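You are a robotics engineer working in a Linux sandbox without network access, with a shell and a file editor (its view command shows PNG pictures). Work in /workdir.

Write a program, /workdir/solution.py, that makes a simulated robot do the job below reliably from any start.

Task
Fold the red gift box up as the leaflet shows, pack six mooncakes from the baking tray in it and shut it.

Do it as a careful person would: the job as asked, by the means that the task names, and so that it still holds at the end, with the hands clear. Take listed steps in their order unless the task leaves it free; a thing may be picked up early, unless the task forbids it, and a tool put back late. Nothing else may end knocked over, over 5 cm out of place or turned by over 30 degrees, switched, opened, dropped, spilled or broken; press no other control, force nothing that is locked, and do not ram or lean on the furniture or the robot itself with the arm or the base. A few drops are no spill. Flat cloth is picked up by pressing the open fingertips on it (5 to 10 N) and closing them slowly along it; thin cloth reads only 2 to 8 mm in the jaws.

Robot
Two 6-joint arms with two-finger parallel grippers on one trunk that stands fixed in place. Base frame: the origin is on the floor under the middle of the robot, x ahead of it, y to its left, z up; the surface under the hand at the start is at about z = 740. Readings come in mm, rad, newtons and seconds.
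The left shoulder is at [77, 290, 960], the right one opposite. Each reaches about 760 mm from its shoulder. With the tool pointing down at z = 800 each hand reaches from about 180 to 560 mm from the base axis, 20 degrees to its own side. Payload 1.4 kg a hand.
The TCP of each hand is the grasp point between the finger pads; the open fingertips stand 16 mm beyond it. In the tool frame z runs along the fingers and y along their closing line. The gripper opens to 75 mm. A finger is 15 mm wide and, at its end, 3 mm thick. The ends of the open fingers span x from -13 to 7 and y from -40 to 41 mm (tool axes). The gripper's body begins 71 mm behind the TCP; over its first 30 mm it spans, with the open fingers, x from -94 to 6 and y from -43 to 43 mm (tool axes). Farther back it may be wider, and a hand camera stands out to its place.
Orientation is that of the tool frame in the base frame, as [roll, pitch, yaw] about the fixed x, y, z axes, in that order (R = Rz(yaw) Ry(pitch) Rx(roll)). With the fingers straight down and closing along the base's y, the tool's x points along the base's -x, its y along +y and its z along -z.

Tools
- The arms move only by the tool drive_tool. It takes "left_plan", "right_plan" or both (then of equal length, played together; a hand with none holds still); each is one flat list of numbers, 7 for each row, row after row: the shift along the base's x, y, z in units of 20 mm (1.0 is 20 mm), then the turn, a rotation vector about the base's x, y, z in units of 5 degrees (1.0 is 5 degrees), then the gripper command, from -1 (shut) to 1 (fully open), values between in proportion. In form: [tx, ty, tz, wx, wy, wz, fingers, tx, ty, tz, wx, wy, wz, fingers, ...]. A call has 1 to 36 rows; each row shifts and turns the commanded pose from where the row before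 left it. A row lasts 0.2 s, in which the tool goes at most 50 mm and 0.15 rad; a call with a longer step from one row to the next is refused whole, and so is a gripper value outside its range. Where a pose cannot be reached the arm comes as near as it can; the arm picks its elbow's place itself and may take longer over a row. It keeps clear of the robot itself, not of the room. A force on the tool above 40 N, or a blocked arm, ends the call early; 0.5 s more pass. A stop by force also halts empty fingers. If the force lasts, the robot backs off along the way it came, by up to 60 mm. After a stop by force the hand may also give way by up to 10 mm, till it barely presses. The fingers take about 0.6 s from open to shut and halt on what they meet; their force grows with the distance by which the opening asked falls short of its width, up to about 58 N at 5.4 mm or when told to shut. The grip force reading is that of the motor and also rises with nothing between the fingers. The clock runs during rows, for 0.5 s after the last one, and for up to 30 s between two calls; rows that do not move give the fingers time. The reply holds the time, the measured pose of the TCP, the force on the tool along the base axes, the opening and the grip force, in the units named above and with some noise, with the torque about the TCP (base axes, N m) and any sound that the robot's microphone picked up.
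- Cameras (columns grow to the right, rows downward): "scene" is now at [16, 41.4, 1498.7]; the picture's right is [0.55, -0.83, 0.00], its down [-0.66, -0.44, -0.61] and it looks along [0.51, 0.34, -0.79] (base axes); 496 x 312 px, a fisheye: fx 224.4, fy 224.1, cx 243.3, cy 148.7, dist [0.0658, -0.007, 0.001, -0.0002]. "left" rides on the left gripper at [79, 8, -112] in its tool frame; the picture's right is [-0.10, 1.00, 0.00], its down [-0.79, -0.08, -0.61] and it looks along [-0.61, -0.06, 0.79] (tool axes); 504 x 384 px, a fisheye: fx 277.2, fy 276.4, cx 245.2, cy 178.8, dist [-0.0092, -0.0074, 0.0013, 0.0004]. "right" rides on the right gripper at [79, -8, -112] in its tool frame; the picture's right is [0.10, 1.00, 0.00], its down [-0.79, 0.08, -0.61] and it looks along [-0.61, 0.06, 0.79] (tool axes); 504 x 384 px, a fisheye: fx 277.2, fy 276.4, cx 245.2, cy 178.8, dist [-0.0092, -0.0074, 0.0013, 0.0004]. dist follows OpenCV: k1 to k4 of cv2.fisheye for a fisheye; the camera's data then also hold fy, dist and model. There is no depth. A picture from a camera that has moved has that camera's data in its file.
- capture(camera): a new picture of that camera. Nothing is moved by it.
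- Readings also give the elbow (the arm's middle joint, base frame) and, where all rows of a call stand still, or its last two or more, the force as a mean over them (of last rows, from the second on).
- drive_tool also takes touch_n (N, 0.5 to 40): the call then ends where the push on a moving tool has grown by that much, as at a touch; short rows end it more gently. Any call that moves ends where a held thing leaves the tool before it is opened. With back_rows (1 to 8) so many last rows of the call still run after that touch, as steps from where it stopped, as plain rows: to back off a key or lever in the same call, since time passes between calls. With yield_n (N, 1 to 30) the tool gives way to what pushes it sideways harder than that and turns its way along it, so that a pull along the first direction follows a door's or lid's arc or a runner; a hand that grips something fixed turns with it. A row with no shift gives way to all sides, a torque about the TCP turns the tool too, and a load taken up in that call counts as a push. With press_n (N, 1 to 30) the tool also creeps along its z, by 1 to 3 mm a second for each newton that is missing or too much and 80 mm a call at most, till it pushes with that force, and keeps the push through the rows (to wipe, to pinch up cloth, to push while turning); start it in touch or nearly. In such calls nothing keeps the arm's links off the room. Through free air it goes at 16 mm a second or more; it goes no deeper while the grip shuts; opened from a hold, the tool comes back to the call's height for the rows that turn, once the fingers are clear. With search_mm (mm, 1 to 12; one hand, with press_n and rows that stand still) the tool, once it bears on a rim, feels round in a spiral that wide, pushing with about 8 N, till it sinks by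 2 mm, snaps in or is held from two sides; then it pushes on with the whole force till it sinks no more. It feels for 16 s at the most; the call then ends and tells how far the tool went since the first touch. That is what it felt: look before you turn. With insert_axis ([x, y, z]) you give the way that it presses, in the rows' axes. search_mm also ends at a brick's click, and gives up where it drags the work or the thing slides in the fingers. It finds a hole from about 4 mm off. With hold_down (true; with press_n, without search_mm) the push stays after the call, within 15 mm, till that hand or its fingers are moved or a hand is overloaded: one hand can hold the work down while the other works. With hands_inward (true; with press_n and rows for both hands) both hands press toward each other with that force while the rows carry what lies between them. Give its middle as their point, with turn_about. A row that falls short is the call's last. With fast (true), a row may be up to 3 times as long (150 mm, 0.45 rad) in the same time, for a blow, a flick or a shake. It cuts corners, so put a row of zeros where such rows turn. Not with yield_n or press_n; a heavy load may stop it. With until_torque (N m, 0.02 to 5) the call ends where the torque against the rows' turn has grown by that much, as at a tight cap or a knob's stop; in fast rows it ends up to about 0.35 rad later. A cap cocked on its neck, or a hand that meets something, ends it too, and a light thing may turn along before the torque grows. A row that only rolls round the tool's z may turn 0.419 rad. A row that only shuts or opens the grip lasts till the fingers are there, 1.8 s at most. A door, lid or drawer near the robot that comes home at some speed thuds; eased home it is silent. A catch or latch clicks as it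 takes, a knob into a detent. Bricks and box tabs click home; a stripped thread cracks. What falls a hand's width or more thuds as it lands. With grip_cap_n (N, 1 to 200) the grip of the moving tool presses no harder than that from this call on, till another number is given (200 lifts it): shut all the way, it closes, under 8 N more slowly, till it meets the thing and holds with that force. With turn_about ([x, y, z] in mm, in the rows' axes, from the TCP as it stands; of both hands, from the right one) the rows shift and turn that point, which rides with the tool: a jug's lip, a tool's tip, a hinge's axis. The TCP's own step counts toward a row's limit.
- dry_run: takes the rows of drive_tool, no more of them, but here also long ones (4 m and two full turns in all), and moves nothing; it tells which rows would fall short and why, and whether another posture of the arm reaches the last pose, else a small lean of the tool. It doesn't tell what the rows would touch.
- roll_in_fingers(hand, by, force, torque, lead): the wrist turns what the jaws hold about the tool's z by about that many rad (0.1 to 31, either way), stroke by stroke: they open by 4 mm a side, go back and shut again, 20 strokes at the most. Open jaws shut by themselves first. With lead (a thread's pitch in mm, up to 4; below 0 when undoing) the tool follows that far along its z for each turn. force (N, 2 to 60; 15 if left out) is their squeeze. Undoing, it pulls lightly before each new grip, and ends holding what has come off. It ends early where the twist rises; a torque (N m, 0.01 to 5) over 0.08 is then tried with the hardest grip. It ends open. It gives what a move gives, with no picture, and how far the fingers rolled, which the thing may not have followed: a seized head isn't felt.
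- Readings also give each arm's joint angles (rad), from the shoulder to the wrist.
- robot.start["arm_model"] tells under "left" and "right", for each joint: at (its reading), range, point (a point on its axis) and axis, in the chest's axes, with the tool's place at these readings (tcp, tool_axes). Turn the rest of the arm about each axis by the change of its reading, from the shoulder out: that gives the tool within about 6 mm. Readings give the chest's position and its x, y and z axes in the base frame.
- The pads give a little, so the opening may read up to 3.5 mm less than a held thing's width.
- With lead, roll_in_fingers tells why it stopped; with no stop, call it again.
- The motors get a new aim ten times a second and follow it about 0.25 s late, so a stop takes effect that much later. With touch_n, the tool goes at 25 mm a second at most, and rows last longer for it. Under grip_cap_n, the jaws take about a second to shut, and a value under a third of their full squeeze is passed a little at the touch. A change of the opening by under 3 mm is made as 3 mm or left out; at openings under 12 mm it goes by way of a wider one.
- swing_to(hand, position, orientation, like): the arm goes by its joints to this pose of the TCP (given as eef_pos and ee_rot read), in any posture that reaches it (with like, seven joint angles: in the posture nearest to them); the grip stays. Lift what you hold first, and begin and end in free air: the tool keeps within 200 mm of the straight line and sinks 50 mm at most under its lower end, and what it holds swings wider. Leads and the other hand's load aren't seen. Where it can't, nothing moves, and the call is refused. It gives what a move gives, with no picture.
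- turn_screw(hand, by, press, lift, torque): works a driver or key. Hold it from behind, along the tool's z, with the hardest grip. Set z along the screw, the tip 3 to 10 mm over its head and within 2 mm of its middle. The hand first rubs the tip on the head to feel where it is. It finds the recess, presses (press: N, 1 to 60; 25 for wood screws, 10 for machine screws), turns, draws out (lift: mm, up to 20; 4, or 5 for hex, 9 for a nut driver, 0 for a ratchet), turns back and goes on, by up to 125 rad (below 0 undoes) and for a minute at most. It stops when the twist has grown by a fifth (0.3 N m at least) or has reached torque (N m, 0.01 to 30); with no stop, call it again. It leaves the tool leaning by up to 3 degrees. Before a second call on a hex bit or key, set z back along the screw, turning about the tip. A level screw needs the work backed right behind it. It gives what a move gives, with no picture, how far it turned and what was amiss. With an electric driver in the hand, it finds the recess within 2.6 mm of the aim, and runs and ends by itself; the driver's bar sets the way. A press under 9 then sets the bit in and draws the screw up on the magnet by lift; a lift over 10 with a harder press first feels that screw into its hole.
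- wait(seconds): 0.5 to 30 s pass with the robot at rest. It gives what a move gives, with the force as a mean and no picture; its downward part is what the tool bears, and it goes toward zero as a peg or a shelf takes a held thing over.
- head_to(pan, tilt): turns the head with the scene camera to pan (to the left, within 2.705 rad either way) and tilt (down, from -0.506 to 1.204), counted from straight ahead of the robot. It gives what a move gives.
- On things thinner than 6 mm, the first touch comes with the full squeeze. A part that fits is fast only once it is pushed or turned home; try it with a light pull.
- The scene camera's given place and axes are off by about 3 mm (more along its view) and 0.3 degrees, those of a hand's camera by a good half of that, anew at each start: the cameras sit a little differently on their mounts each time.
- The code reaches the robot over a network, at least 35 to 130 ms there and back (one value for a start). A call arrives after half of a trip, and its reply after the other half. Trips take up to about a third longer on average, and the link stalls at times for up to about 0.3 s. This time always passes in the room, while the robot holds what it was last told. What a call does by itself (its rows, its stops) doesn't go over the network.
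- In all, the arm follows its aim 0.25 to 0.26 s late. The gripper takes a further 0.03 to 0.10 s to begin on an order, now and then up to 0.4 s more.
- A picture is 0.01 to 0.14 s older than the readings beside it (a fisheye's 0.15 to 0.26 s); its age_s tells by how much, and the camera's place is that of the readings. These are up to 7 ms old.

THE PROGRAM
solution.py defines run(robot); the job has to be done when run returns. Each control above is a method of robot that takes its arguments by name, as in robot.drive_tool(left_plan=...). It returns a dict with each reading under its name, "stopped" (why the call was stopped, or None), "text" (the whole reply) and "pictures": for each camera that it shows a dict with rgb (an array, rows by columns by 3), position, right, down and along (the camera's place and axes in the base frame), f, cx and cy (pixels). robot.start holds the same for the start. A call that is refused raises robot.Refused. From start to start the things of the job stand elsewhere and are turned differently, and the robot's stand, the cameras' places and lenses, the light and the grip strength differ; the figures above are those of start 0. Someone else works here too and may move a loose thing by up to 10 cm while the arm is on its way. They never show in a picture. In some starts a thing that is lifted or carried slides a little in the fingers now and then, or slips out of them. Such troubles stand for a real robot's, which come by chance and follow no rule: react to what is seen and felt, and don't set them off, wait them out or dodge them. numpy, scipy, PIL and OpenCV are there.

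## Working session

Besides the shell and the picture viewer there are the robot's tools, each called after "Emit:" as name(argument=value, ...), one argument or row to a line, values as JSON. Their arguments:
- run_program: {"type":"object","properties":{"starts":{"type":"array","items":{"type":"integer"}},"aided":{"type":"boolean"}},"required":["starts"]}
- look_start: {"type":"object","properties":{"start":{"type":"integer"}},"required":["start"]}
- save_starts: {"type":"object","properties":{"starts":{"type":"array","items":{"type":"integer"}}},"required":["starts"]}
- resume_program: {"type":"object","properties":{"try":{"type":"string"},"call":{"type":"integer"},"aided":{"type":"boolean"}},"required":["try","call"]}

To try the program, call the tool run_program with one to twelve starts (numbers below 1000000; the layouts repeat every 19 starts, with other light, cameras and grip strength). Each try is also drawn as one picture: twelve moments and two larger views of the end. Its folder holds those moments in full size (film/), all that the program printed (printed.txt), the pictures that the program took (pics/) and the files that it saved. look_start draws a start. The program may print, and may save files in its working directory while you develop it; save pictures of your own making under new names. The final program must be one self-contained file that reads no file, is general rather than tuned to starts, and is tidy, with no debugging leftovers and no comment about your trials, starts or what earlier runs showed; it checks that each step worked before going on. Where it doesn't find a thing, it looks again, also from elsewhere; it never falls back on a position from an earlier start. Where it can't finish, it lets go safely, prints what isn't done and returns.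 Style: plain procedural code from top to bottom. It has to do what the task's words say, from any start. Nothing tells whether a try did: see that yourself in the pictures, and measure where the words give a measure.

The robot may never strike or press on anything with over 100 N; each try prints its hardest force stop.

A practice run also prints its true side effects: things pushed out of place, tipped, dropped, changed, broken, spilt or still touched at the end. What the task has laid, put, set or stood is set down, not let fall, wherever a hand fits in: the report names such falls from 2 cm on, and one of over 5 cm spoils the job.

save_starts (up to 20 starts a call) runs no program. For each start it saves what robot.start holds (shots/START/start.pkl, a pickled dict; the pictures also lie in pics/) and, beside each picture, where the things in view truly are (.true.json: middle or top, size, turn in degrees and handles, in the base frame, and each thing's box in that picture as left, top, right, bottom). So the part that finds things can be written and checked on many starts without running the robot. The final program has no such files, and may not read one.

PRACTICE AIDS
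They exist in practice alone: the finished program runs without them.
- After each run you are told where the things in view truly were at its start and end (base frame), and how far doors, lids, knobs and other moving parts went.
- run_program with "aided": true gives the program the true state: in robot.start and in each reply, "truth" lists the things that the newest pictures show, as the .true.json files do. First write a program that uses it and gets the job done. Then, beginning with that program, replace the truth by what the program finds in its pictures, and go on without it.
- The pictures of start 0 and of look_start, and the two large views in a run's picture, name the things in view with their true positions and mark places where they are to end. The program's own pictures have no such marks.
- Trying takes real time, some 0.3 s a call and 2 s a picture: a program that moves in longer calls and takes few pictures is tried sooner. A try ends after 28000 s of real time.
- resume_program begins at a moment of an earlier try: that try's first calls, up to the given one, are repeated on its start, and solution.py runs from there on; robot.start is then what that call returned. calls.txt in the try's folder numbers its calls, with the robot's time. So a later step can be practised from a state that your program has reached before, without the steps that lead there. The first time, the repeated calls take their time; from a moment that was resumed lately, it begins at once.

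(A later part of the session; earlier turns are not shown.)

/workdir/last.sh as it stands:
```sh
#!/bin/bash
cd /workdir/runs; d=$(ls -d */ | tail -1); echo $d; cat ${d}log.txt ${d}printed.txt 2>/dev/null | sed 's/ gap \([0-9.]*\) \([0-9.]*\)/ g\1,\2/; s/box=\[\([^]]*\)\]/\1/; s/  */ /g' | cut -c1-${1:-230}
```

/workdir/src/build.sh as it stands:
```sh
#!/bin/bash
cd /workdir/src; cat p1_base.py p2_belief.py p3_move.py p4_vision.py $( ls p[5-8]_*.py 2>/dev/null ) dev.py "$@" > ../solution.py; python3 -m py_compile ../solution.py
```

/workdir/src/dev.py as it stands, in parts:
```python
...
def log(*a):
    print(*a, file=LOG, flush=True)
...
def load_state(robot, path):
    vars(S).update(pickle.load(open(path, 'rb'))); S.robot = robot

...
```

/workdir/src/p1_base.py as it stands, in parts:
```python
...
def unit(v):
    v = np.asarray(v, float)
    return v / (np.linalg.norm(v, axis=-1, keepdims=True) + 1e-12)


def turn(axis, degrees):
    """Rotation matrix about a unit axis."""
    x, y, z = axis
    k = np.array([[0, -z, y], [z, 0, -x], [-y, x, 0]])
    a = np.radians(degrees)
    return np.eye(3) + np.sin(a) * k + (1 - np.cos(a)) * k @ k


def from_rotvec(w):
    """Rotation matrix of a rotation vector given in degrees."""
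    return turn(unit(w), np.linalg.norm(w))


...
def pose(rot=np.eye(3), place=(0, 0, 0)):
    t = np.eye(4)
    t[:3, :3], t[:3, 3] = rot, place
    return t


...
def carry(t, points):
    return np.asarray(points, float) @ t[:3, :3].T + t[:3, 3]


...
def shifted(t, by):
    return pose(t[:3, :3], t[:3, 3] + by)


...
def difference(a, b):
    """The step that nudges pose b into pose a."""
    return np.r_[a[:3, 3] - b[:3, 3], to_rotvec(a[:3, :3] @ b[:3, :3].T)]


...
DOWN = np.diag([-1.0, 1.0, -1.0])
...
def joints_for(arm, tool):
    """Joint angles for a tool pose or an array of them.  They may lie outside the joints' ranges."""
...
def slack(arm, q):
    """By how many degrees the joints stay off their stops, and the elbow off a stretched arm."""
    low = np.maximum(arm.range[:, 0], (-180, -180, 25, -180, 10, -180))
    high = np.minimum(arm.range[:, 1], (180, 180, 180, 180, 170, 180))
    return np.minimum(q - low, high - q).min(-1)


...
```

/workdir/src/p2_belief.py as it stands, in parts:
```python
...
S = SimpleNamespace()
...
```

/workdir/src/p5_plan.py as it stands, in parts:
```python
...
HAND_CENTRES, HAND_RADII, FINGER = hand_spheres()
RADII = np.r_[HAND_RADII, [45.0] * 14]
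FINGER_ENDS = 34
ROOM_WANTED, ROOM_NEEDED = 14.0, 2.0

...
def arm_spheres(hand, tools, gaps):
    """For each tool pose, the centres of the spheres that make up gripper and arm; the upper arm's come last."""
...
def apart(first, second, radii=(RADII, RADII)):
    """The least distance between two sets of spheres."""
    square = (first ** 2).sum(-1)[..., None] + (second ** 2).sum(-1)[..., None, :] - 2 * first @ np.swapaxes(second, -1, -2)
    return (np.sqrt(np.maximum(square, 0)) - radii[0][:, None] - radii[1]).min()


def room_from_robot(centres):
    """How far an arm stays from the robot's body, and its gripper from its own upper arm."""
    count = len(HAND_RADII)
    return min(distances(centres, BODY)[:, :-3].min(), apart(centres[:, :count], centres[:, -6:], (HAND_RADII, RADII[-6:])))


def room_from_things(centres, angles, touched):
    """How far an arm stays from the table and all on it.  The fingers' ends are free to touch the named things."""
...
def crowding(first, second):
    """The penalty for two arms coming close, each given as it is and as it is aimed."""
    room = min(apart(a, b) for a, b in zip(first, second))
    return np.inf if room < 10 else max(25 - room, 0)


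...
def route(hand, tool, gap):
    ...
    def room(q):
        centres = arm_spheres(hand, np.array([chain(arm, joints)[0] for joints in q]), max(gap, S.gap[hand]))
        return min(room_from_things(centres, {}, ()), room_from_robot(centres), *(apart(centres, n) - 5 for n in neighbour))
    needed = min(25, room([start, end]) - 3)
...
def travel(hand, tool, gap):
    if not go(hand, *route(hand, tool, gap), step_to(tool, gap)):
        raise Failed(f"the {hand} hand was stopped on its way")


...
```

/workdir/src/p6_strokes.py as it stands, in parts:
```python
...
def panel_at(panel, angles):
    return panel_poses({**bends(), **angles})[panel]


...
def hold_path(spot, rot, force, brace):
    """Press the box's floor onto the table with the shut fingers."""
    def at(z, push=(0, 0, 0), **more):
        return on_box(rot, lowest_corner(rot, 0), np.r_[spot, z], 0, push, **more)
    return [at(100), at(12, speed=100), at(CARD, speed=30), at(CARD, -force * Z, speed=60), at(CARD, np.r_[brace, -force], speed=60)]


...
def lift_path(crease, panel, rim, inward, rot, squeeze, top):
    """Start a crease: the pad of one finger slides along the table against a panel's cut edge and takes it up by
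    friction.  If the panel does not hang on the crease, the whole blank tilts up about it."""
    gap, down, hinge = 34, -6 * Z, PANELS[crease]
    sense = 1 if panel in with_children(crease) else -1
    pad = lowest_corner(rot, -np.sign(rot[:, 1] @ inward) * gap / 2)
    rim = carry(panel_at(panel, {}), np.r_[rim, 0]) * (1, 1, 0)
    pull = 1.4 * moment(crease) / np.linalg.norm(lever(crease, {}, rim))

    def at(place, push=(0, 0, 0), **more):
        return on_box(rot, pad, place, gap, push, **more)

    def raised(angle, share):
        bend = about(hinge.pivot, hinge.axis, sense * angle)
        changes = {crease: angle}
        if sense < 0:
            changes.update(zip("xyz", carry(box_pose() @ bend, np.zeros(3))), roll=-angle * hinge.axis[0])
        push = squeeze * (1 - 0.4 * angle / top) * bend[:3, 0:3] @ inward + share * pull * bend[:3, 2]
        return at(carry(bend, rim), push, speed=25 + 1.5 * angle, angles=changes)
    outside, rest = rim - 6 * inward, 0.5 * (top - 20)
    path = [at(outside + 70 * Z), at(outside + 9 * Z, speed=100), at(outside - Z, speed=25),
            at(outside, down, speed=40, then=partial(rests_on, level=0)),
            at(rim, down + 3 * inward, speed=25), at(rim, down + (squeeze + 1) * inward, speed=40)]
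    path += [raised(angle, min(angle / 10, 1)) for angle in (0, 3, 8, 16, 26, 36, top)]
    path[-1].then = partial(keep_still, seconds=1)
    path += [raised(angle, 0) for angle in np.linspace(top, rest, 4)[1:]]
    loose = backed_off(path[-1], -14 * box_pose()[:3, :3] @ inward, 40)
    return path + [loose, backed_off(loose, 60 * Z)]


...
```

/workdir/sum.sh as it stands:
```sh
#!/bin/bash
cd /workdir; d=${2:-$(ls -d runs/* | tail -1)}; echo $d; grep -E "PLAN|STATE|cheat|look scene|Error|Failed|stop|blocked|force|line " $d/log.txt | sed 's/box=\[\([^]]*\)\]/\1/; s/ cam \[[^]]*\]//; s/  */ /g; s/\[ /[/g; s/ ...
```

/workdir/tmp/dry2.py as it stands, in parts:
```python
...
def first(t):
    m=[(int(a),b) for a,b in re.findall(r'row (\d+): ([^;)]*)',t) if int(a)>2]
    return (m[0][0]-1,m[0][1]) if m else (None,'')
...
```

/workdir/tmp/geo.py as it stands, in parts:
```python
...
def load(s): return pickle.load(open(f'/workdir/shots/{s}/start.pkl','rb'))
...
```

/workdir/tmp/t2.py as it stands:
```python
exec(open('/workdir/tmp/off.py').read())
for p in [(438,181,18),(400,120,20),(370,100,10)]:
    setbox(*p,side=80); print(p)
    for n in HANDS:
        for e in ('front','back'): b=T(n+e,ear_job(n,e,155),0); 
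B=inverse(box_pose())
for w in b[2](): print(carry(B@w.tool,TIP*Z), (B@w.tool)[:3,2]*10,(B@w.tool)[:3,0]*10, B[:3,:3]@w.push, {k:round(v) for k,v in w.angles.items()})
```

Emit:
resume_program(
  try="035_start2",
  call=18,
  aided=true,
)

```text
start 2: the program ran to its end; ended at 210 s after 61 calls; force stops 0; side effects: giftbox is still touched; giftbox left front ear is still touched; picture: runs/039_start2/film.png
truly, at the start (base frame, mm): red gift box middle [438.0, 181.0, 741.0], turned -72.0 degrees; mooncake middle [402.0, -154.0, 756.0], turned 135.0 degrees; red gift box inside top [439.0, 182.0, 743.0], turned -72.0 degrees; mooncake middle [322.0, -145.0, 756.0], turned 101.0 degrees; mooncake middle [410.0, -74.0, 756.0], turned 118.0 degrees; mooncake middle [330.0, -66.0, 756.0], turned 84.0 degrees; mooncake middle [489.0, -82.0, 756.0], turned 152.0 degrees; mooncake middle [481.0, -162.0, 756.0], turned 169.0 degrees; baking tray middle [406.0, -114.0, 746.0], turned -96.0 degrees; red gift box inner wall middle [289.0, 133.0, 741.0], turned to -0.0 degrees (shut 90.0, open 0.0); red gift box wall top middle [315.0, 142.0, 741.0], turned to -0.0 degrees (shut 90.0, open 0.0); red gift box front wall middle [341.0, 150.0, 741.0], turned to -0.0 degrees (shut 90.0, open 0.0); red gift box right front ear middle [379.0, 30.0, 741.0], turned to -0.0 degrees (shut 90.0, open 0.0); red gift box left front ear middle [302.0, 270.0, 741.0], turned to -0.0 degrees (shut 90.0, open 0.0); red gift box right side middle [476.0, 61.0, 741.0], turned to 0.0 degrees (shut 90.0, open 0.0); yellow t-shirt middle [616.0, -312.0, 752.0], its own corners (two of the hem, then the upper outer ends) [[491.0, -241.0, 742.0], [504.0, -238.0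, 752.0], [592.0, -322.0, 756.0], [597.0, -338.0, 745.0]], the middle of its top edge [518.0, -383.0, 749.0], 25% lying open
truly, at the end (base frame, mm): red gift box middle [438.0, 180.0, 741.0], turned -72.0 degrees; mooncake middle [402.0, -154.0, 756.0], turned 135.0 degrees; red gift box inside top [440.0, 181.0, 743.0], turned -72.0 degrees; mooncake middle [322.0, -145.0, 756.0], turned 101.0 degrees; mooncake middle [410.0, -74.0, 756.0], turned 118.0 degrees; mooncake middle [330.0, -66.0, 756.0], turned 84.0 degrees; mooncake middle [489.0, -82.0, 756.0], turned 152.0 degrees; mooncake middle [481.0, -162.0, 756.0], turned 169.0 degrees; red gift box left front ear middle [346.0, 229.0, 768.0], turned to 91.1 degrees (shut 90.0, open 0.0); red gift box right side middle [470.0, 80.0, 766.0], turned to 82.0 degrees (shut 90.0, open 0.0); red gift box front wall middle [342.0, 150.0, 742.0], turned to 0.1 degrees (shut 90.0, open 0.0); red gift box wall top middle [315.0, 141.0, 742.0], turned to -0.1 degrees (shut 90.0, open 0.0); red gift box left side middle [407.0, 279.0, 766.0], turned to 85.6 degrees (shut 90.0, open 0.0); red gift box inner wall middle [289.0, 133.0, 742.0], turned to -0.0 degrees (shut 90.0, open 0.0); red gift box right front ear middle [372.0, 49.0, 766.0], turned to -0.6 degrees (shut 90.0, open 0.0); red gift box right back ear middle [566.0, 111.0, 766.0], turned to -0.6 degrees (shut 90.0, open 0.0)
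truly, parts that move: red gift box inner wall turns from 90 (shut) to 0 (open) degrees: -0 at the start, -0 to -0 on the way, -0 at the end; red gift box wall top turns from 90 (shut) to 0 (open) degrees: -0 at the start, -0.1 to -0 on the way, -0.1 at the end; red gift box front wall turns from 90 (shut) to 0 (open) degrees: -0 at the start, -0 to 1.7 on the way, 0.1 at the end; red gift box right front ear turns from 90 (shut) to 0 (open) degrees: -0 at the start, -8 to 0.3 on the way, -0.6 at the end; red gift box left front ear turns from 90 (shut) to 0 (open) degrees: -0 at the start, -6.3 to 91.1 on the way, 91.1 at the end; red gift box right side turns from 90 (shut) to 0 (open) degrees: 0 at the start, 0 to 138.4 on the way, 82 at the end; red gift box left side turns from 90 (shut) to 0 (open) degrees: 0 at the start, 0 to 137.6 on the way, 85.6 at the end; red gift box left back ear turns from 90 (shut) to 0 (open) degrees: 0 at the start, -6.3 to 0.2 on the way, -0.7 at the end
```

```bash
cd /workdir; ./sum.sh
```

```text
runs/039_start2
PLAN 7 lift r (-45, -151.2) z[0.5 0.1 -0.9]x[-0.9 0.1 -0.5] hold (0, 126) z[0 0 -1.]x[-1 0 0.]
 cheat left side 12 7.3
#32 look scene n=281 ok=1.00 chi=1 box [434.2 185.3 17.8] ls=7 | 438 180 742 18 0 ls=7
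STATE ll after call 32
PLAN 5 lift l (0, 151.2) z[0 -0.2 -1 ]x[-1 0 0.] hold (0, -126) z[0.2 0.2 -1 ]x[0.7 -0.7 -0 ]
 cheat left side 6 11.8
#46 look scene n=278 ok=0.99 chi=3 box [433.2 185.3 17.8] ls=11 rs=13 | 438 180 742 18 0 ls=12 front=1
STATE rl after call 46
PLAN 1 sweep l (0, 151.2) z[0 -0.5 -0.9]x[-1 0 0.] hold (0, -66) z[0.2 0.2 -1 ]x[0.7 -0.7 -0 ]
#59 look scene n=276 ok=1.00 chi=8 box [433.4 185.7 17.8] ls=84 rs=13 | 438 180 742 18 0 lfe=-1 ls=82 lbe=-1
STATE ls after call 59
PLAN 1 sweep r (0, -151.2) z[0.2 0.5 -0.8]x[-1 0.1 -0.2] hold (0, 66) z[0 0 -1.]x[-1 0 0.]
#72 look scene n=279 ok=1.00 chi=6 box [433.8 185.6 18.1] ls=84 rs=84 | 438 180 742 18 0 lfe=-1 ls=81 lbe=-1
STATE rs after call 72
PLAN 28 sweep l (-123, 143) z[0 0 -1.]x[0.6 0.8 0 ] hold (0, -66) z[0.3 0.3 -0.9]x[-0.6 -0.6 -0.5]
 File "solution.py", line 1350, in run
 File "solution.py", line 1379, in run
 File "solution.py", line 1374, in steps
 File "solution.py", line 1346, in do
 File "solution.py", line 1165, in carry_out
 raise Failed("stopped")
<run_path>.Failed: stopped
```

```bash
cd /workdir; ./last.sh 200 | grep -v "look scene" | sed -n '2,26p;60,90p'
```

```text
===== ll
PLAN 7 lift r (-45, -151.2) z[ 0.5 0.1 -0.9]x[-0.9 0.1 -0.5] hold (0, 126) z[ 0. 0. -1.]x[-1. 0. 0.]
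#19 t=39 l tip [ -2.2 127.5 99.9] e [-2.2 1.5 -0.1] F [ 0.6 0.5 -0. ] g0.0,45.9 | 438 181 741 18 0 
#20 look left n=101 ok=1.00 chi=3 box [434.4 187.2 18. ] cam [-0.9 0.9 0.6 -0.3 0.1 0.1] | 438 181 741 18 0
#21 t=43 l tip [ -0.3 125.8 2.5] e [-0.3 -0.2 -0.5] F [ 0.7 2.1 20.4] g0.0,46.2 | 438 181 741 18 0 
#22 t=46 r tip [ -38.9 -140.6 78. ] e [0.9 0.2 2.4] F [-4.4 -3.1 0.9] g34.4,0.0 | 438 181 741 18 0 
#23 look right n=150 ok=1.00 chi=1 box [434.4 186.9 18. ] cam [-0.8 -1. 0. 0.1 0.1 0.1] | 438 181 741 18 0
#24 t=49 r tip [ -41.4 -141.8 5.5] e [-1.6 -0.9 -0.1] F [2.2 0.4 7.1] g34.2,0.0 | 438 181 741 18 0 
#25 t=55 r tip [-48.2 -40. 178.1] e [-8.4 21.9 -6.6] F [-6.9 -4.2 -2.1] g34.4,0.0 | 438 180 743 18 1 ls=1 lw=1 
wait 438 180 743 18 1 ls=1 lw=1
#27 t=61 r tip [ -42. -140.3 116.2] e [-2.3 2.9 -4.1] F [-3.4 -1.3 -0.8] g34.4,0.2 | 438 180 743 18 1 ls=1 
#28 t=64 l tip [ 0.2 125.7 98.1] e [ 0.2 -0.3 -1.9] F [-0.7 -0.1 -1.4] g0.0,45.9 | 438 180 742 18 0 ls=7 
 cheat left side 12 7.3
#29 look right n=163 ok=0.99 chi=1 box [435.5 184.8 17.8] cam [-0.3 0.2 0.4 0. -0.1 0. ] ls=7 | 438 180 742 18 0 ls=7
#30 t=68 r tip [-284.3 -437.7 243.7] e [-1. 1.6 -0.3] F [2.1 0.2 1. ] g75.0,0.2 | 438 180 742 18 0 ls=7 lw=1 
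#31 t=70 l tip [-78.9 262.2 244.1] e [0.4 0.3 0.1] F [-0.2 -1.2 -1.6] g74.8,0.0 | 438 180 742 18 0 ls=7 
STATE ll after call 32
===== rl
PLAN 5 lift l (0, 151.2) z[ 0. -0.2 -1. ]x[-1. 0. 0.] hold (0, -126) z[ 0.2 0.2 -1. ]x[ 0.7 -0.7 -0. ]
#33 t=77 r tip [ 0.5 -126.9 103.4] e [ 0.5 -0.9 3.4] F [-7.1 -3. -0.7] g0.0,45.8 | 438 180 742 18 0 
#34 look right n=164 ok=0.98 chi=1 box [434. 185.1 17.8] cam [-0.3 -1. 0. -0.1 0.2 -0.1] ls=7 | 438 180 742 18 0
#35 t=81 r tip [ -3.5 -124.2 4.2] e [-3.5 1.8 1.2] F [ 0.7 -1.9 21.6] g0.0,45.9 | 438 180 742 18 0 
#36 t=83 l tip [ 0.1 141.6 72.1] e [ 0.1 1.4 -0.6] F [0.2 0.3 1.1] g33.8,0.1 | 438 180 741 18 0 ls=7 
#37 look left n=103 ok=0.98 chi=2 box [433.5 185.2 17.8] cam [-0.1 0.1 0.4 -0.2 -0.1 0.1] ls=6 | 438 180 741 18 0 ls=7
#38 t=86 l tip [ 0.2 141.5 2.5] e [ 0.2 1.2 -0.2] F [ 3.5 -0.5 7.1] g33.6,0.0 | 438 180 741 18 0 ls=7 
#67 t=178 r tip [ -3. -121.1 98.5] e [-3. 2. -7.1] F [ 6.6 1.8 -1.5] g0.0,42.1 | 438 180 741 18 0 ls=81 rs=82 lbe=-1 lfe=-1 rfe=-1 rbe=-1 
#68 t=182 l tip [-1.3 66.1 98.1] e [-1.3 0.1 -1.9] F [-1.1 1. -2.5] g0.0,44.5 | 438 180 742 18 0 rs=82 ls=81 rfe=-1 lbe=-1 rbe=-1 lfe=-1 
#69 look right n=168 ok=1.00 chi=1 box [435. 184.7 18.3] cam [-0.2 0.1 -0.3 -0. 0. 0. ] ls=84 rs=77 | 438 180 742 18 0 rs=82 ls=81 rfe=-1 lbe=-1 rbe=-1 lfe=-1
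#70 t=185 r tip [-287.3 -435.8 243.8] e [-0.4 0.8 -0.2] F [ 2.7 -0.2 1. ] g75.0,0.0 | 438 180 742 18 0 ls=81 lbe=-1 lfe=-1 rs=82 
#71 t=188 l tip [-76.3 263.3 243.6] e [-0.1 0.7 -0.4] F [ 1.7 -1.1 -0.2] g74.8,0.0 | 438 180 742 18 0 lfe=-1 ls=81 lbe=-1 
STATE rs after call 72
===== lfe
PLAN 28 sweep l (-123, 143) z[ 0. 0. -1.]x[0.6 0.8 0. ] hold (0, -66) z[ 0.3 0.3 -0.9]x[-0.6 -0.6 -0.5]
#73 t=196 r tip [ 6.4 -61.1 108.2] e [2.7 1.2 5.4] F [-5.2 -3.7 -1.2] g0.0,39.2 | 438 180 742 18 0 rs=82 rbe=-1 rfe=-1 ls=81 
#74 look right n=211 ok=1.00 chi=2 box [433.8 185.6 18.1] cam [-0. 0.8 -0.1 0. -0.1 0. ] ls=84 rs=84 | 438 180 742 18 0 rs=82 rbe=-1 rfe=-1 ls=81
#75 t=199 r tip [ 2.4 -60.7 8.2] e [-1.3 1.6 2.4] F [ 1.5 0.2 17.9] g0.0,38.7 | 438 180 741 18 0 rs=82 rfe=-1 rbe=-1 ls=81 
#76 t=205 l tip [-123.1 139.8 88.7] e [-0.1 1.1 -0.5] F [ 2.1 -0.4 0.5] g0.0,45.8 | 438 180 741 18 0 rs=82 lfe=-1 rfe=-1 rbe=-1 ls=81 
#77 look left n=100 ok=0.94 chi=2 box [433.6 185.2 18.1] cam [ 0.1 1.6 -0.3 0. -0. 0.1] ls=84 rs=84 | 438 180 741 18 0 rs=82 lfe=-1 rfe=-1 rbe=-1 ls=81
#78 t=209 l tip [-77.7 55.1 18.6] e 0 F [-2.4 1.4 0.8] g0.0,46.1 | 438 180 741 18 0 lfe=91 rs=82 ls=86 rfe=-1 rbe=-1 ['left hand out of reach, approached as far as the arm can: row 18 (row 18: the arm
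Traceback (most recent call last):
 File "solution.py", line 1350, in run
 try: f(robot)
 ~^^^^^^^
 File "solution.py", line 1379, in run
 steps(robot, '035_start2/state_cal', 'll', 'fr')
 ~~~~~^^^^^^^^^^^^^^^^^^^^^^^^^^^^^^^^^^^^^^^^^^^
 File "solution.py", line 1374, in steps
 do(name, job())
 ~~^^^^^^^^^^^^^
 File "solution.py", line 1346, in do
 carry_out(*job); save_state(name)
 ~~~~~~~~~^^^^^^
 File "solution.py", line 1165, in carry_out
 raise Failed("stopped")
<run_path>.Failed: stopped
```

View /workdir/runs/039_start2/film.png

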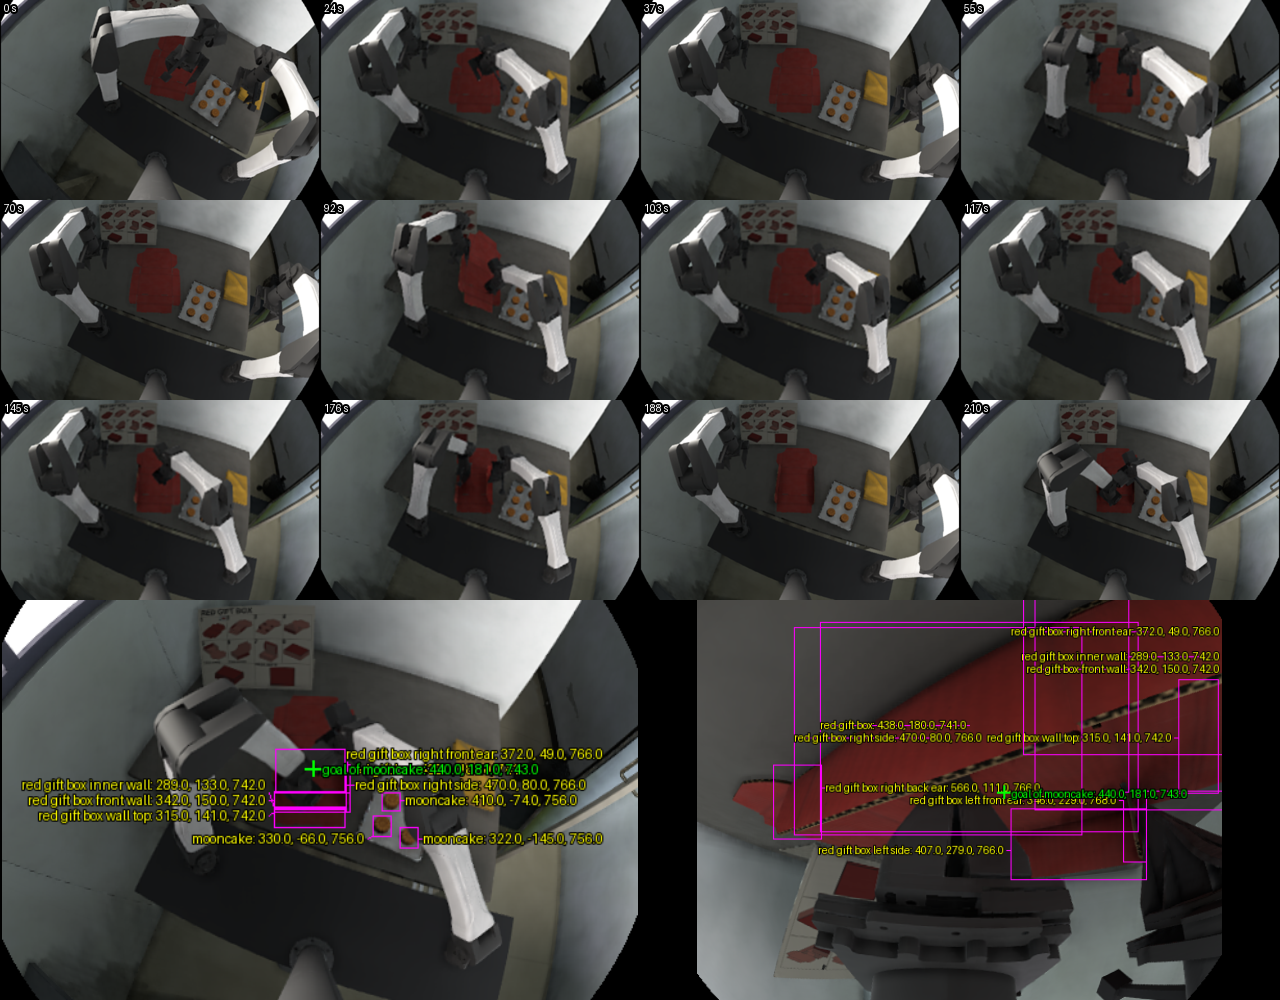

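```bash
cd /workdir; grep -E "^#(39|41|42|78) |^wait" runs/039_start2/log.txt | cut -c1-700 | head -8
```

```text
wait box=[438 180 743  18   1] ls=1 lw=1
#39 t=92 l tip [ -0.8  58.9 178.4] e [-0.8 -2.4 -3.3] F [-4.   2.8 -1.9] gap 34.0 1.1  | box=[445 156 809  18  41] rs=41 ls=20 front=2 back=12 
wait box=[445 156 809  18  41] rs=41 ls=20 front=2 back=12
#41 t=98 l tip [ -1.2 142.2 116. ] e [-1.2 -0.4 -1.4] F [-1.5 -0.1 -2. ] gap 33.8 0.2  | box=[438 180 754  17   7] rs=7 ls=12 front=2 back=1 
#42 t=101 r tip [  -1.6 -126.5   93.8] e [-1.6 -0.5 -6.2] F [ 0.8  0.4 -1.2] gap 0.0 45.6  | box=[438 180 742  18   0] rs=14 ls=12 front=1 
wait box=[438 180 741  18   0] ls=138 rs=14 lbe=-6 lfe=-6
wait box=[438 180 741  18   0] rs=138 ls=81 rfe=-8 lbe=-1 rbe=-8 lfe=-1
#78 t=209 l tip [-77.7  55.1  18.6] e 0 F [-2.4  1.4  0.8] gap 0.0 46.1  | box=[438 180 741  18   0] lfe=91 rs=82 ls=86 rfe=-1 rbe=-1 ['left hand out of reach, approached as far as the arm can: row 18 (row 18: the arm would meet the other arm; short by 4.0 mm and 0.017 rad)']
```

```bash
cd /workdir/src; cat > x10.py <<'E'
import re
@guarded
def run(robot):
    load_state(robot, '/workdir/runs/039_start2/state_rs.pkl')
    rng = np.random.default_rng(1); out = []
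    for k, (lean, way, spin) in enumerate([(28, 135, 45), (0, 0, 0), (14, 90, 135), (0, 0, 90), (28, 45, 315), (14, 270, 225)]):
        hp = hold_path((0, -20), turn(turn(Z, way)[0], lean) @ turn(Z, spin) @ DOWN, 10, (0, 0))[0]
        if slack(S.arm['right'], joints_for(S.arm['right'], hp.tool)) < 5: log('skip', k); continue
        travel('right', hp.tool, 0)
        R = arm_spheres('right', S.aim['right'][None], 0)
        n = 0
        while n < 30:
            rot = from_rotvec([*rng.normal(size=2) * 16, 0]) @ turn(Z, rng.uniform(-180, 180)) @ DOWN
            d = turn(Z, rng.uniform(0, 200)) @ X; dz = rng.uniform(-40, 60) * Z
            tools = np.array([pose(rot, hp.tool[:3, 3] + dz + d * r) for r in np.linspace(260, 20, 34)])
            sp = arm_spheres('left', tools, 0)
            gaps = np.array([apart(s[None], R) for s in sp])
            m = int((gaps > -15).cumprod().sum())
            if gaps[0] < 50 or m < 6 or slack(S.arm['left'], joints_for(S.arm['left'], tools[:m])).min() < 4 or room_from_robot(sp[:m]) < 10: continue
            steps = [difference(b, a) for a, b in zip([S.aim['left']] + list(tools[:m]), tools[:m])]
            try: r = robot.dry_run(left_plan=np.ravel([[*(s[:3] / 20), *(s[3:] / 5), -1] for s in steps]).tolist())
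            except Exception as e: log('refused', str(e)[:100]); continue
            n += 1
            out.append((S.aim['right'], tools[:m], r['text']))
            if len(out) < 4: log(r['text'][:600])
    pickle.dump((out, S.arm), open('dry.pkl', 'wb'))
E
./build.sh xc.py x10.py
```

```text
(no output)
```

Emit:
resume_program(
  try="039_start2",
  call=72,
  aided=true,
)

```text
start 2: the program ran to its end; ended at 196 s after 31 calls; force stops 0; side effects: none; picture: runs/040_start2/film.png
truly, at the start (base frame, mm): red gift box middle [438.0, 181.0, 741.0], turned -72.0 degrees; mooncake middle [402.0, -154.0, 756.0], turned 135.0 degrees; red gift box inside top [439.0, 182.0, 743.0], turned -72.0 degrees; mooncake middle [322.0, -145.0, 756.0], turned 101.0 degrees; mooncake middle [410.0, -74.0, 756.0], turned 118.0 degrees; mooncake middle [330.0, -66.0, 756.0], turned 84.0 degrees; mooncake middle [489.0, -82.0, 756.0], turned 152.0 degrees; mooncake middle [481.0, -162.0, 756.0], turned 169.0 degrees; baking tray middle [406.0, -114.0, 746.0], turned -96.0 degrees; red gift box inner wall middle [289.0, 133.0, 741.0], turned to -0.0 degrees (shut 90.0, open 0.0); red gift box wall top middle [315.0, 142.0, 741.0], turned to -0.0 degrees (shut 90.0, open 0.0); red gift box front wall middle [341.0, 150.0, 741.0], turned to -0.0 degrees (shut 90.0, open 0.0); red gift box right front ear middle [379.0, 30.0, 741.0], turned to -0.0 degrees (shut 90.0, open 0.0); red gift box left front ear middle [302.0, 270.0, 741.0], turned to -0.0 degrees (shut 90.0, open 0.0); red gift box right side middle [476.0, 61.0, 741.0], turned to 0.0 degrees (shut 90.0, open 0.0); yellow t-shirt middle [616.0, -312.0, 752.0], its own corners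 (two of the hem, then the upper outer ends) [[491.0, -241.0, 742.0], [504.0, -238.0, 752.0], [592.0, -322.0, 756.0], [597.0, -338.0, 745.0]], the middle of its top edge [518.0, -383.0, 749.0], 25% lying open
truly, at the end (base frame, mm): red gift box middle [438.0, 180.0, 742.0], turned -72.0 degrees; mooncake middle [402.0, -154.0, 756.0], turned 135.0 degrees; red gift box inside top [440.0, 181.0, 743.0], turned -72.0 degrees; mooncake middle [322.0, -145.0, 756.0], turned 101.0 degrees; mooncake middle [410.0, -74.0, 756.0], turned 118.0 degrees; mooncake middle [330.0, -66.0, 756.0], turned 84.0 degrees; mooncake middle [489.0, -82.0, 756.0], turned 152.0 degrees; mooncake middle [481.0, -162.0, 756.0], turned 169.0 degrees; red gift box right side middle [470.0, 80.0, 766.0], turned to 82.0 degrees (shut 90.0, open 0.0); red gift box front wall middle [342.0, 150.0, 742.0], turned to 0.1 degrees (shut 90.0, open 0.0); red gift box right front ear middle [372.0, 49.0, 766.0], turned to -0.6 degrees (shut 90.0, open 0.0); red gift box left side middle [406.0, 281.0, 766.0], turned to 81.4 degrees (shut 90.0, open 0.0); red gift box back wall middle [535.0, 211.0, 742.0], turned to 0.0 degrees (shut 90.0, open 0.0); red gift box right back ear middle [566.0, 111.0, 766.0], turned to -0.6 degrees (shut 90.0, open 0.0); red gift box wall top middle [315.0, 141.0, 742.0], turned to -0.1 degrees (shut 90.0, open 0.0); red gift box left front ear middle [309.0, 250.0, 766.0], turned to -0.7 degrees (shut 90.0, open 0.0)
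truly, parts that move: red gift box inner wall turns from 90 (shut) to 0 (open) degrees: -0 at the start, -0 to -0 on the way, -0 at the end; red gift box wall top turns from 90 (shut) to 0 (open) degrees: -0 at the start, -0.1 to -0 on the way, -0.1 at the end; red gift box front wall turns from 90 (shut) to 0 (open) degrees: -0 at the start, -0 to 1.7 on the way, 0.1 at the end; red gift box right front ear turns from 90 (shut) to 0 (open) degrees: -0 at the start, -8 to 0.3 on the way, -0.6 at the end; red gift box left front ear turns from 90 (shut) to 0 (open) degrees: -0 at the start, -6.3 to 0.1 on the way, -0.7 at the end; red gift box right side turns from 90 (shut) to 0 (open) degrees: 0 at the start, 0 to 138.4 on the way, 82 at the end; red gift box left side turns from 90 (shut) to 0 (open) degrees: 0 at the start, 0 to 137.6 on the way, 81.4 at the end; red gift box left back ear turns from 90 (shut) to 0 (open) degrees: 0 at the start, -6.3 to 0.2 on the way, -0.7 at the end
```

```bash
cd /workdir; cut -c1-600 runs/040_start2/log.txt | head -30; tail -3 runs/039_start2/calls.txt | cut -c1-200
```

```text
skip 0
skip 1
skip 2
skip 3
#73 t=192 r tip [  0.7 -19.7 104.3] e [0.7 0.3 4.3] F [-5.4 -3.2 -0.1] gap 0.0 38.0  | box=[438 180 742  18   0] rs=82 rfe=-1 ls=81 rbe=-1 lfe=-1 
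left hand would fall short: row 26 (row 26: the arm would meet the other arm; short by 5.0 mm and 0.0 rad; no clear posture reaches the last pose from here; it does with the tool turned by [-0.227, 0.14, -0.017] rad about the base axes)
left hand would fall short: row 1, 2, 4, 5, 6, 7, 8, 9, 10, 11, 12 (row 1: the arm would meet the robot's body; short by 17.0 mm and 0.105 rad; another posture of the arm reaches the last pose)
every row is in reach
skip 5
77 204.9 s capture
78 209.4 s drive_tool
79 209.6 s capture
```

```bash
cd /workdir/tmp; cat > t3.py <<'E'
exec(open('/workdir/tmp/off.py').read())
import re, glob
out, arms = pickle.load(open(sorted(glob.glob('/workdir/runs/*/dry.pkl'))[-1],'rb')); S.arm=arms
def part(i): return 'tip' if i<34 else 'fing' if i<50 else 'body' if i<70 else 'motor' if i<71 else 'cam' if i<74 else f'link{i-74}'
for R,tools,text in out:
    Rs=arm_spheres('right',R[None],0)[0]; sp=arm_spheres('left',tools,0)
    m=re.search(r'\(row (\d+): ([^;]*); short by ([\d.]+)',text)
    k=int(m.group(1))-1 if m else len(tools)-1
    if m and 'other arm' not in m.group(2): print('   --',k,m.group(2), round(room_from_robot(sp[k:k+1]))); continue
    D=np.linalg.norm(sp[k][:,None]-Rs[None],axis=-1)-RADII[:,None]-RADII[None]
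    i,j=np.unravel_index(D.argmin(),D.shape)
    print('HIT' if m else 'free',k,m.group(3) if m else '',round(D.min()),part(i),part(j))
E
python3 t3.py
```

```text
HIT 25 5.0 -13 body fing
   -- 0 the arm would meet the robot's body 11
free 28  -11 cam cam
free 26  -13 cam cam
free 33  3 fing body
free 33  2 fing body
free 21  -13 cam cam
free 14  -12 body cam
free 23  -9 body body
HIT 8 4.0 2 link0 body
free 24  -12 cam body
free 25  -13 cam cam
free 21  -10 cam cam
free 19  -10 cam cam
free 21  -8 body body
free 33  -1 cam body
free 21  -11 cam cam
free 14  -12 body cam
HIT 22 9.0 5 cam link0
free 22  -13 cam cam
HIT 28 8.0 2 body fing
HIT 9 8.0 23 link2 link5
HIT 21 4.0 -5 link0 cam
free 19  -10 cam cam
free 18  -14 cam cam
free 28  -13 body body
HIT 19 4.0 -8 body body
HIT 14 8.0 18 link0 body
HIT 22 4.0 -4 body body
free 16  -9 body cam
```

```bash
cd /workdir/src; python3 - <<'E'
s=open('x10.py').read()
s=s.replace('''enumerate([(28, 135, 45), (0, 0, 0), (14, 90, 135), (0, 0, 90), (28, 45, 315), (14, 270, 225)]):''','''enumerate([(rng.uniform(0, 35), rng.uniform(0, 360), rng.uniform(0, 360)) for _ in range(60)]):
        if len(out) >= 400: break''')
s=s.replace("hold_path((0, -20),","hold_path((-50, -60),").replace("log('skip', k); continue","continue").replace("< 5:","< 10 or room_from_robot(arm_spheres('right', hp.tool[None], 0)) < 25:").replace("while n < 30","while n < 40").replace("len(out) < 4:","0:").replace("np.linspace(260, 20, 34)","np.r_[260, np.linspace(210, 20, 34)]").replace("gaps > -15","gaps > -20")
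s=s.replace("        travel('right', hp.tool, 0)\n","        travel('right', hp.tool, 0)\n        if k % 2: travel('left', pose(turn(Z, -20) @ DOWN, (340, 340, 930)), 0)\n        else: travel('left', pose(turn(Z, -20) @ DOWN, (330, 340, 930)), 0)\n")
open('x10.py','w').write(s)
E
./build.sh xc.py x10.py
```

```text
(no output)
```

Emit:
resume_program(
  try="039_start2",
  call=72,
  aided=true,
)

```text
start 2: the program ran to its end; ended at 254 s after 253 calls; force stops 0; side effects: none; picture: runs/041_start2/film.png
truly, at the start (base frame, mm): red gift box middle [438.0, 181.0, 741.0], turned -72.0 degrees; mooncake middle [402.0, -154.0, 756.0], turned 135.0 degrees; red gift box inside top [439.0, 182.0, 743.0], turned -72.0 degrees; mooncake middle [322.0, -145.0, 756.0], turned 101.0 degrees; mooncake middle [410.0, -74.0, 756.0], turned 118.0 degrees; mooncake middle [330.0, -66.0, 756.0], turned 84.0 degrees; mooncake middle [489.0, -82.0, 756.0], turned 152.0 degrees; mooncake middle [481.0, -162.0, 756.0], turned 169.0 degrees; baking tray middle [406.0, -114.0, 746.0], turned -96.0 degrees; red gift box inner wall middle [289.0, 133.0, 741.0], turned to -0.0 degrees (shut 90.0, open 0.0); red gift box wall top middle [315.0, 142.0, 741.0], turned to -0.0 degrees (shut 90.0, open 0.0); red gift box front wall middle [341.0, 150.0, 741.0], turned to -0.0 degrees (shut 90.0, open 0.0); red gift box right front ear middle [379.0, 30.0, 741.0], turned to -0.0 degrees (shut 90.0, open 0.0); red gift box left front ear middle [302.0, 270.0, 741.0], turned to -0.0 degrees (shut 90.0, open 0.0); red gift box right side middle [476.0, 61.0, 741.0], turned to 0.0 degrees (shut 90.0, open 0.0); yellow t-shirt middle [616.0, -312.0, 752.0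], its own corners (two of the hem, then the upper outer ends) [[491.0, -241.0, 742.0], [504.0, -238.0, 752.0], [592.0, -322.0, 756.0], [597.0, -338.0, 745.0]], the middle of its top edge [518.0, -383.0, 749.0], 25% lying open
truly, at the end (base frame, mm): red gift box middle [438.0, 180.0, 742.0], turned -72.0 degrees; mooncake middle [402.0, -154.0, 756.0], turned 135.0 degrees; red gift box inside top [440.0, 181.0, 743.0], turned -72.0 degrees; mooncake middle [322.0, -145.0, 756.0], turned 101.0 degrees; mooncake middle [410.0, -74.0, 756.0], turned 118.0 degrees; mooncake middle [330.0, -66.0, 756.0], turned 84.0 degrees; mooncake middle [489.0, -82.0, 756.0], turned 152.0 degrees; mooncake middle [481.0, -162.0, 756.0], turned 169.0 degrees; red gift box right front ear middle [372.0, 49.0, 766.0], turned to -0.6 degrees (shut 90.0, open 0.0); red gift box right side middle [470.0, 80.0, 766.0], turned to 82.0 degrees (shut 90.0, open 0.0); red gift box front wall middle [342.0, 150.0, 742.0], turned to 0.1 degrees (shut 90.0, open 0.0); red gift box wall top middle [315.0, 141.0, 742.0], turned to -0.1 degrees (shut 90.0, open 0.0); red gift box inner wall middle [289.0, 133.0, 742.0], turned to -0.0 degrees (shut 90.0, open 0.0); red gift box left side middle [406.0, 281.0, 766.0], turned to 81.4 degrees (shut 90.0, open 0.0); red gift box right back ear middle [566.0, 111.0, 766.0], turned to -0.6 degrees (shut 90.0, open 0.0); red gift box left front ear middle [309.0, 250.0, 766.0], turned to -0.7 degrees (shut 90.0, open 0.0)
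truly, parts that move: red gift box inner wall turns from 90 (shut) to 0 (open) degrees: -0 at the start, -0 to -0 on the way, -0 at the end; red gift box wall top turns from 90 (shut) to 0 (open) degrees: -0 at the start, -0.1 to -0 on the way, -0.1 at the end; red gift box front wall turns from 90 (shut) to 0 (open) degrees: -0 at the start, -0 to 0.1 on the way, 0.1 at the end; red gift box right front ear turns from 90 (shut) to 0 (open) degrees: -0 at the start, -0.6 to -0 on the way, -0.6 at the end; red gift box left front ear turns from 90 (shut) to 0 (open) degrees: -0 at the start, -0.7 to -0 on the way, -0.7 at the end; red gift box right side turns from 90 (shut) to 0 (open) degrees: 0 at the start, 0 to 82 on the way, 82 at the end; red gift box left side turns from 90 (shut) to 0 (open) degrees: 81.4 at the start, 81.4 to 81.4 on the way, 81.4 at the end; red gift box left back ear turns from 90 (shut) to 0 (open) degrees: -0.7 at the start, -0.7 to -0.7 on the way, -0.7 at the end
```

```bash
cd /workdir/tmp; tail -3 ../runs/041*/log.txt | cut -c1-200; python3 t3.py > t3.out; grep -c HIT t3.out; grep -c free t3.out; grep -e -- t3.out | sort | uniq -c | sort -rn | head -5; grep HIT t3.out | awk '{k=$5" "$6; gsub(/link[01]/,"wrist",k); gsub(/link[2-7]/,"fore",k); a[k]=a[k]" "$4} END{for(k in a) print k":"a[k]}' | sort
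```

```text
#83 t=238 l tip [-51.  179.1 173.4] e [-0.3  0.1 -0.6] F [-0.3  0.1 -1. ] gap 0.0 44.3  | box=[438 180 742  18   0] rfe=-1 rs=82 ls=81 lfe=-1 rbe=-1 
#84 t=247 r tip [-54.4 -59.5  92.5] e [-4.9  1.  -7.5] F [ 2.1  2.  -0.3] gap 0.0 38.7  | box=[438 180 742  18   0] rfe=-1 rs=82 ls=81 lfe=-1 rbe=-1 
#85 t=248 l tip [-50.9 179.1 173.7] e [-0.2  0.1 -0.3] F [-0.4 -0.5 -0.8] gap 0.0 44.1  | box=[438 180 742  18   0] rfe=-1 rs=82 ls=81 lfe=-1 rbe=-1 
115
124
      1    -- 0 the arm would meet the robot's body 11
body body: -13 33 0 12 -15 -20 -14 12 -19 -2 5 10 -16 7 -3 -7 3 -16 10 10 -3 3 2 -7 -3 -12 -3 6 6 12 20 4 6 9 29 3 -5 10 3 -2
body cam: 5 7 6 0 -9 -1 -10 -18 -8 2
body fing: -9 -14 -16 -16 -15
body motor: -10 -9
body tip: -13 -6 -18 -4 -5
body wrist: 1 27
cam body: 17 -3 -7 -15 -14 21 -2 13
cam cam: -9 5 -13
cam fing: -16 -10
cam motor: -20 3 -14 3
cam tip: -1
cam wrist: 5 32 4 -12 37 41
fing body: -13 -1 -3 -9 -1
link8 wrist: 50
motor body: 1 0 8 27
motor cam: -5 -20 -10
wrist body: 44 20 24 7 -8 -3 22 23 10 10
wrist cam: -2 -16 -2 -3
```

```bash
cd /workdir/tmp; cat > t4.py <<'E'
exec(open('/workdir/tmp/off.py').read())
import re, glob
from scipy.optimize import least_squares
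pairs=[]; 
for f in sorted(glob.glob('/workdir/runs/*/dry.pkl')):
    out, arms = pickle.load(open(f,'rb')); S.arm=arms
    for R,tools,text in out:
        m=re.search(r'\(row (\d+): ([^;]*); short by ([\d.]+)',text)
        k=int(m.group(1))-1 if m else len(tools)-1
        if m and ('other arm' not in m.group(2) or k<2): continue
        if m:
            d=unit(tools[k-1][:3,3]-tools[k][:3,3]); pairs.append((R,shifted(tools[k],d*min(float(m.group(3)),8)),1))
        else: pairs.append((R,tools[k],0))
R=np.array([p[0] for p in pairs]); L=np.array([p[1] for p in pairs]); hit=np.array([p[2] for p in pairs])>0
print(hit.sum(),len(hit))
def links(h,T): return arm_spheres(h,T,0)[:,len(HAND_RADII):]
LL,RL=links('left',L),links('right',R)
def gaps(p,K):
    sp=p[:4*K].reshape(K,4); r=np.r_[sp[:,3],p[4*K],p[4*K+1],p[4*K+2],[p[4*K+3]]*5,[p[4*K+4]]*6]
    a=np.concatenate([sp[:,:3]@L[:,:3,:3].transpose(0,2,1)+L[:,None,:3,3],LL],1)
    b=np.concatenate([(sp[:,:3]*(1,-1,1))@R[:,:3,:3].transpose(0,2,1)+R[:,None,:3,3],RL],1)
    return (np.linalg.norm(a[:,:,None]-b[:,None],axis=-1)-r[:,None]-r[None]).min((1,2))
rng=np.random.default_rng(0); res=[]
for it in range(40):
    K=6
    p0=np.r_[np.ravel([(-10,0,-10,10),(-44,25,-80,35),(-44,-25,-80,35),(-44,0,-125,40),(81,0,-117,18),(-44,0,-166,45)]),45,45,45,45,45]
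    p1=p0+rng.normal(size=len(p0))*8
    f=lambda p:(lambda g:np.r_[np.where(hit,g,np.minimum(g,0)),(p-p0)*0.05])(gaps(p,K))
    s=least_squares(f,p1,loss='soft_l1',f_scale=3,max_nfev=60); res.append((s.cost,s.x))
res.sort(key=lambda r:r[0])
for c,p in res[:3]:
    g=gaps(p,K); print(round(c),p[:4*K].reshape(K,4).round().tolist(),p[4*K:].round(),'hit',np.percentile(g[hit],[0,10,50,90,100]),'free',np.percentile(g[~hit],[0,10,50]))
E
time python3 t4.py
```

```text
118 262
1379 [[25.0, -28.0, 19.0, -7.0], [-55.0, 6.0, -50.0, 30.0], [-55.0, -25.0, -96.0, 14.0], [-31.0, -16.0, -132.0, 31.0], [146.0, 27.0, -81.0, -7.0], [-45.0, -2.0, -160.0, 39.0]] [65. 71. 41. 56. 40.] hit [-15.1  -5.4   0.4   8.7  70. ] free [-21.6  -1.   26.4]
1394 [[5.0, -3.0, -8.0, 10.0], [-52.0, 5.0, -51.0, 30.0], [-31.0, -18.0, -96.0, 14.0], [-44.0, 3.0, -126.0, 27.0], [124.0, 31.0, -84.0, -3.0], [-63.0, 6.0, -158.0, 52.0]] [65. 71. 49. 56. 42.] hit [-15.7  -5.6   0.8   8.2  61.5] free [-21.7  -0.4  16.2]
1401 [[12.0, -24.0, -39.0, 5.0], [-56.0, 4.0, -80.0, 33.0], [-58.0, -34.0, -124.0, 22.0], [-39.0, -11.0, -123.0, 37.0], [113.0, 27.0, -115.0, -8.0], [-46.0, 4.0, -174.0, 66.0]] [46. 71. 46. 55. 40.] hit [-12.3  -4.1   0.7  11.1  60.5] free [-20.5  -1.7  19.3]
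real	4m12.743s
user	3m8.345s
sys	1m4.239s
```

```bash
cd /workdir/src; python3 - <<'E'
s=open('p6_strokes.py').read()
s=s.replace('''        push = squeeze * (1 - 0.4 * angle / top) * bend[:3, 0:3] @ inward + share * pull * bend[:3, 2]
''','''        rising = facing @ bend[:3, 2]
        press = np.clip(pull / rising, 2.5, squeeze)
        push = press * facing + share * max(pull - press * rising, 0) * (bend[:3, 2] - rising * facing) / (1 - rising ** 2)
''')
s=s.replace('''    rim = carry(panel_at(panel, {}), np.r_[rim, 0]) * (1, 1, 0)
''','''    facing = rot[:, 1] * np.sign(rot[:, 1] @ inward)
    rim = carry(panel_at(panel, {}), np.r_[rim, 0]) * (1, 1, 0)
''')
open('p6_strokes.py','w').write(s)
s=open('p5_plan.py').read()
s=s.replace('''FINGER_ENDS = 34
''','''SHUNNED = np.r_[HAND_RADII[:-3], [-99] * 3, [70] * 2, [57] * 6, [45] * 6]      # how far the robot keeps its arms apart
FINGER_ENDS = 34
''')
s=s.replace('''    room = min(apart(a, b) for a, b in zip(first, second))
    return np.inf if room < 10 else max(25 - room, 0)''','''    room = min(apart(first[0], second[0]), apart(first[1], second[1], (SHUNNED, SHUNNED)) + 5)
    return np.inf if room < 8 else max(25 - room, 0)''')
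s=s.replace('''        return min(room_from_things(centres, {}, ()), room_from_robot(centres), *(apart(centres, n) - 5 for n in neighbour))''','''        return min(room_from_things(centres, {}, ()), room_from_robot(centres), apart(centres, neighbour[0]) - 5,
                   apart(centres, neighbour[1], (SHUNNED, SHUNNED)))''')
open('p5_plan.py','w').write(s)
E
cat > x9.py <<'E'
@guarded
def run(robot):
    steps(robot, '039_start2/state_rs', 'lfe', 'fr')
E
./build.sh xc.py x9.py; cd ../tmp; python3 t2.py | head -15
```

```text
(438, 181, 18)
   leftfront   24 sweep l (-123, 143) z[ 0.  0. -1.]x[0.6 0.8 0. ] hold (0, -66) z[ 0.3  0.3 -0.9]x[-0.9  0.1 -0.3] 4.4
   leftback   11 sweep l (123, 143) z[ 0.2 -0.3 -0.9]x[-1.   0.  -0.2] hold (0, -66) z[ 0.2  0.2 -1. ]x[ 0.7 -0.7 -0. ] 2.4
   rightfront   12 sweep r (-123, -143) z[ 0.2  0.1 -1. ]x[ 0.7 -0.8  0. ] hold (0, 66) z[ 0.  0. -1.]x[-1.  0.  0.] 4.8
   rightback   47 sweep l (123, -143) z[ 0.6  0.  -0.8]x[-0.7 -0.4 -0.5] hold (-42, 66) z[ 0.6  0.  -0.8]x[-0.5  0.7 -0.5] 5.9
(400, 120, 20)
   leftfront   20 sweep l (-123, 143) z[-0.4 -0.3 -0.9]x[ 0.5  0.7 -0.5] hold (0, -66) z[ 0.2  0.2 -1. ]x[-1.   0.  -0.2] 5.4
   leftback    9 sweep l (123, 143) z[ 0.2 -0.1 -1. ]x[-1.   0.  -0.2] hold (0, -66) z[ 0.2  0.2 -1. ]x[-1.   0.  -0.2] 1.8
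   rightfront   16 sweep r (-123, -143) z[ 0.2  0.1 -1. ]x[ 0.7 -0.8  0. ] hold (0, 66) z[ 0.  0. -1.]x[-0.7  0.7  0. ] 7.3
   rightback   23 sweep r (123, -143) z[ 0.6  0.1 -0.8]x[-0.6  0.8 -0.3] hold (0, 66) z[ 0.2 -0.2 -1. ]x[-1.  -0.  -0.2] 6.3
(370, 100, 10)
   leftfront NONE 2.9
   leftback    9 sweep l (123, 143) z[ 0.2 -0.1 -1. ]x[-1.   0.  -0.2] hold (0, -66) z[ 0.   0.2 -1. ]x[-1.  0.  0.] 1.7
   rightfront   19 sweep r (-123, -143) z[-0.4  0.1 -0.9]x[ 0.5 -0.8 -0.4] hold (0, 66) z[ 0.  -0.2 -1. ]x[-1. -0. -0.] 4.5
   rightback   15 sweep r (123, -143) z[ 0.4  0.1 -0.9]x[-0.9  0.4 -0.3] hold (0, 66) z[ 0.  0. -1.]x[-1.  0.  0.] 2.7
```

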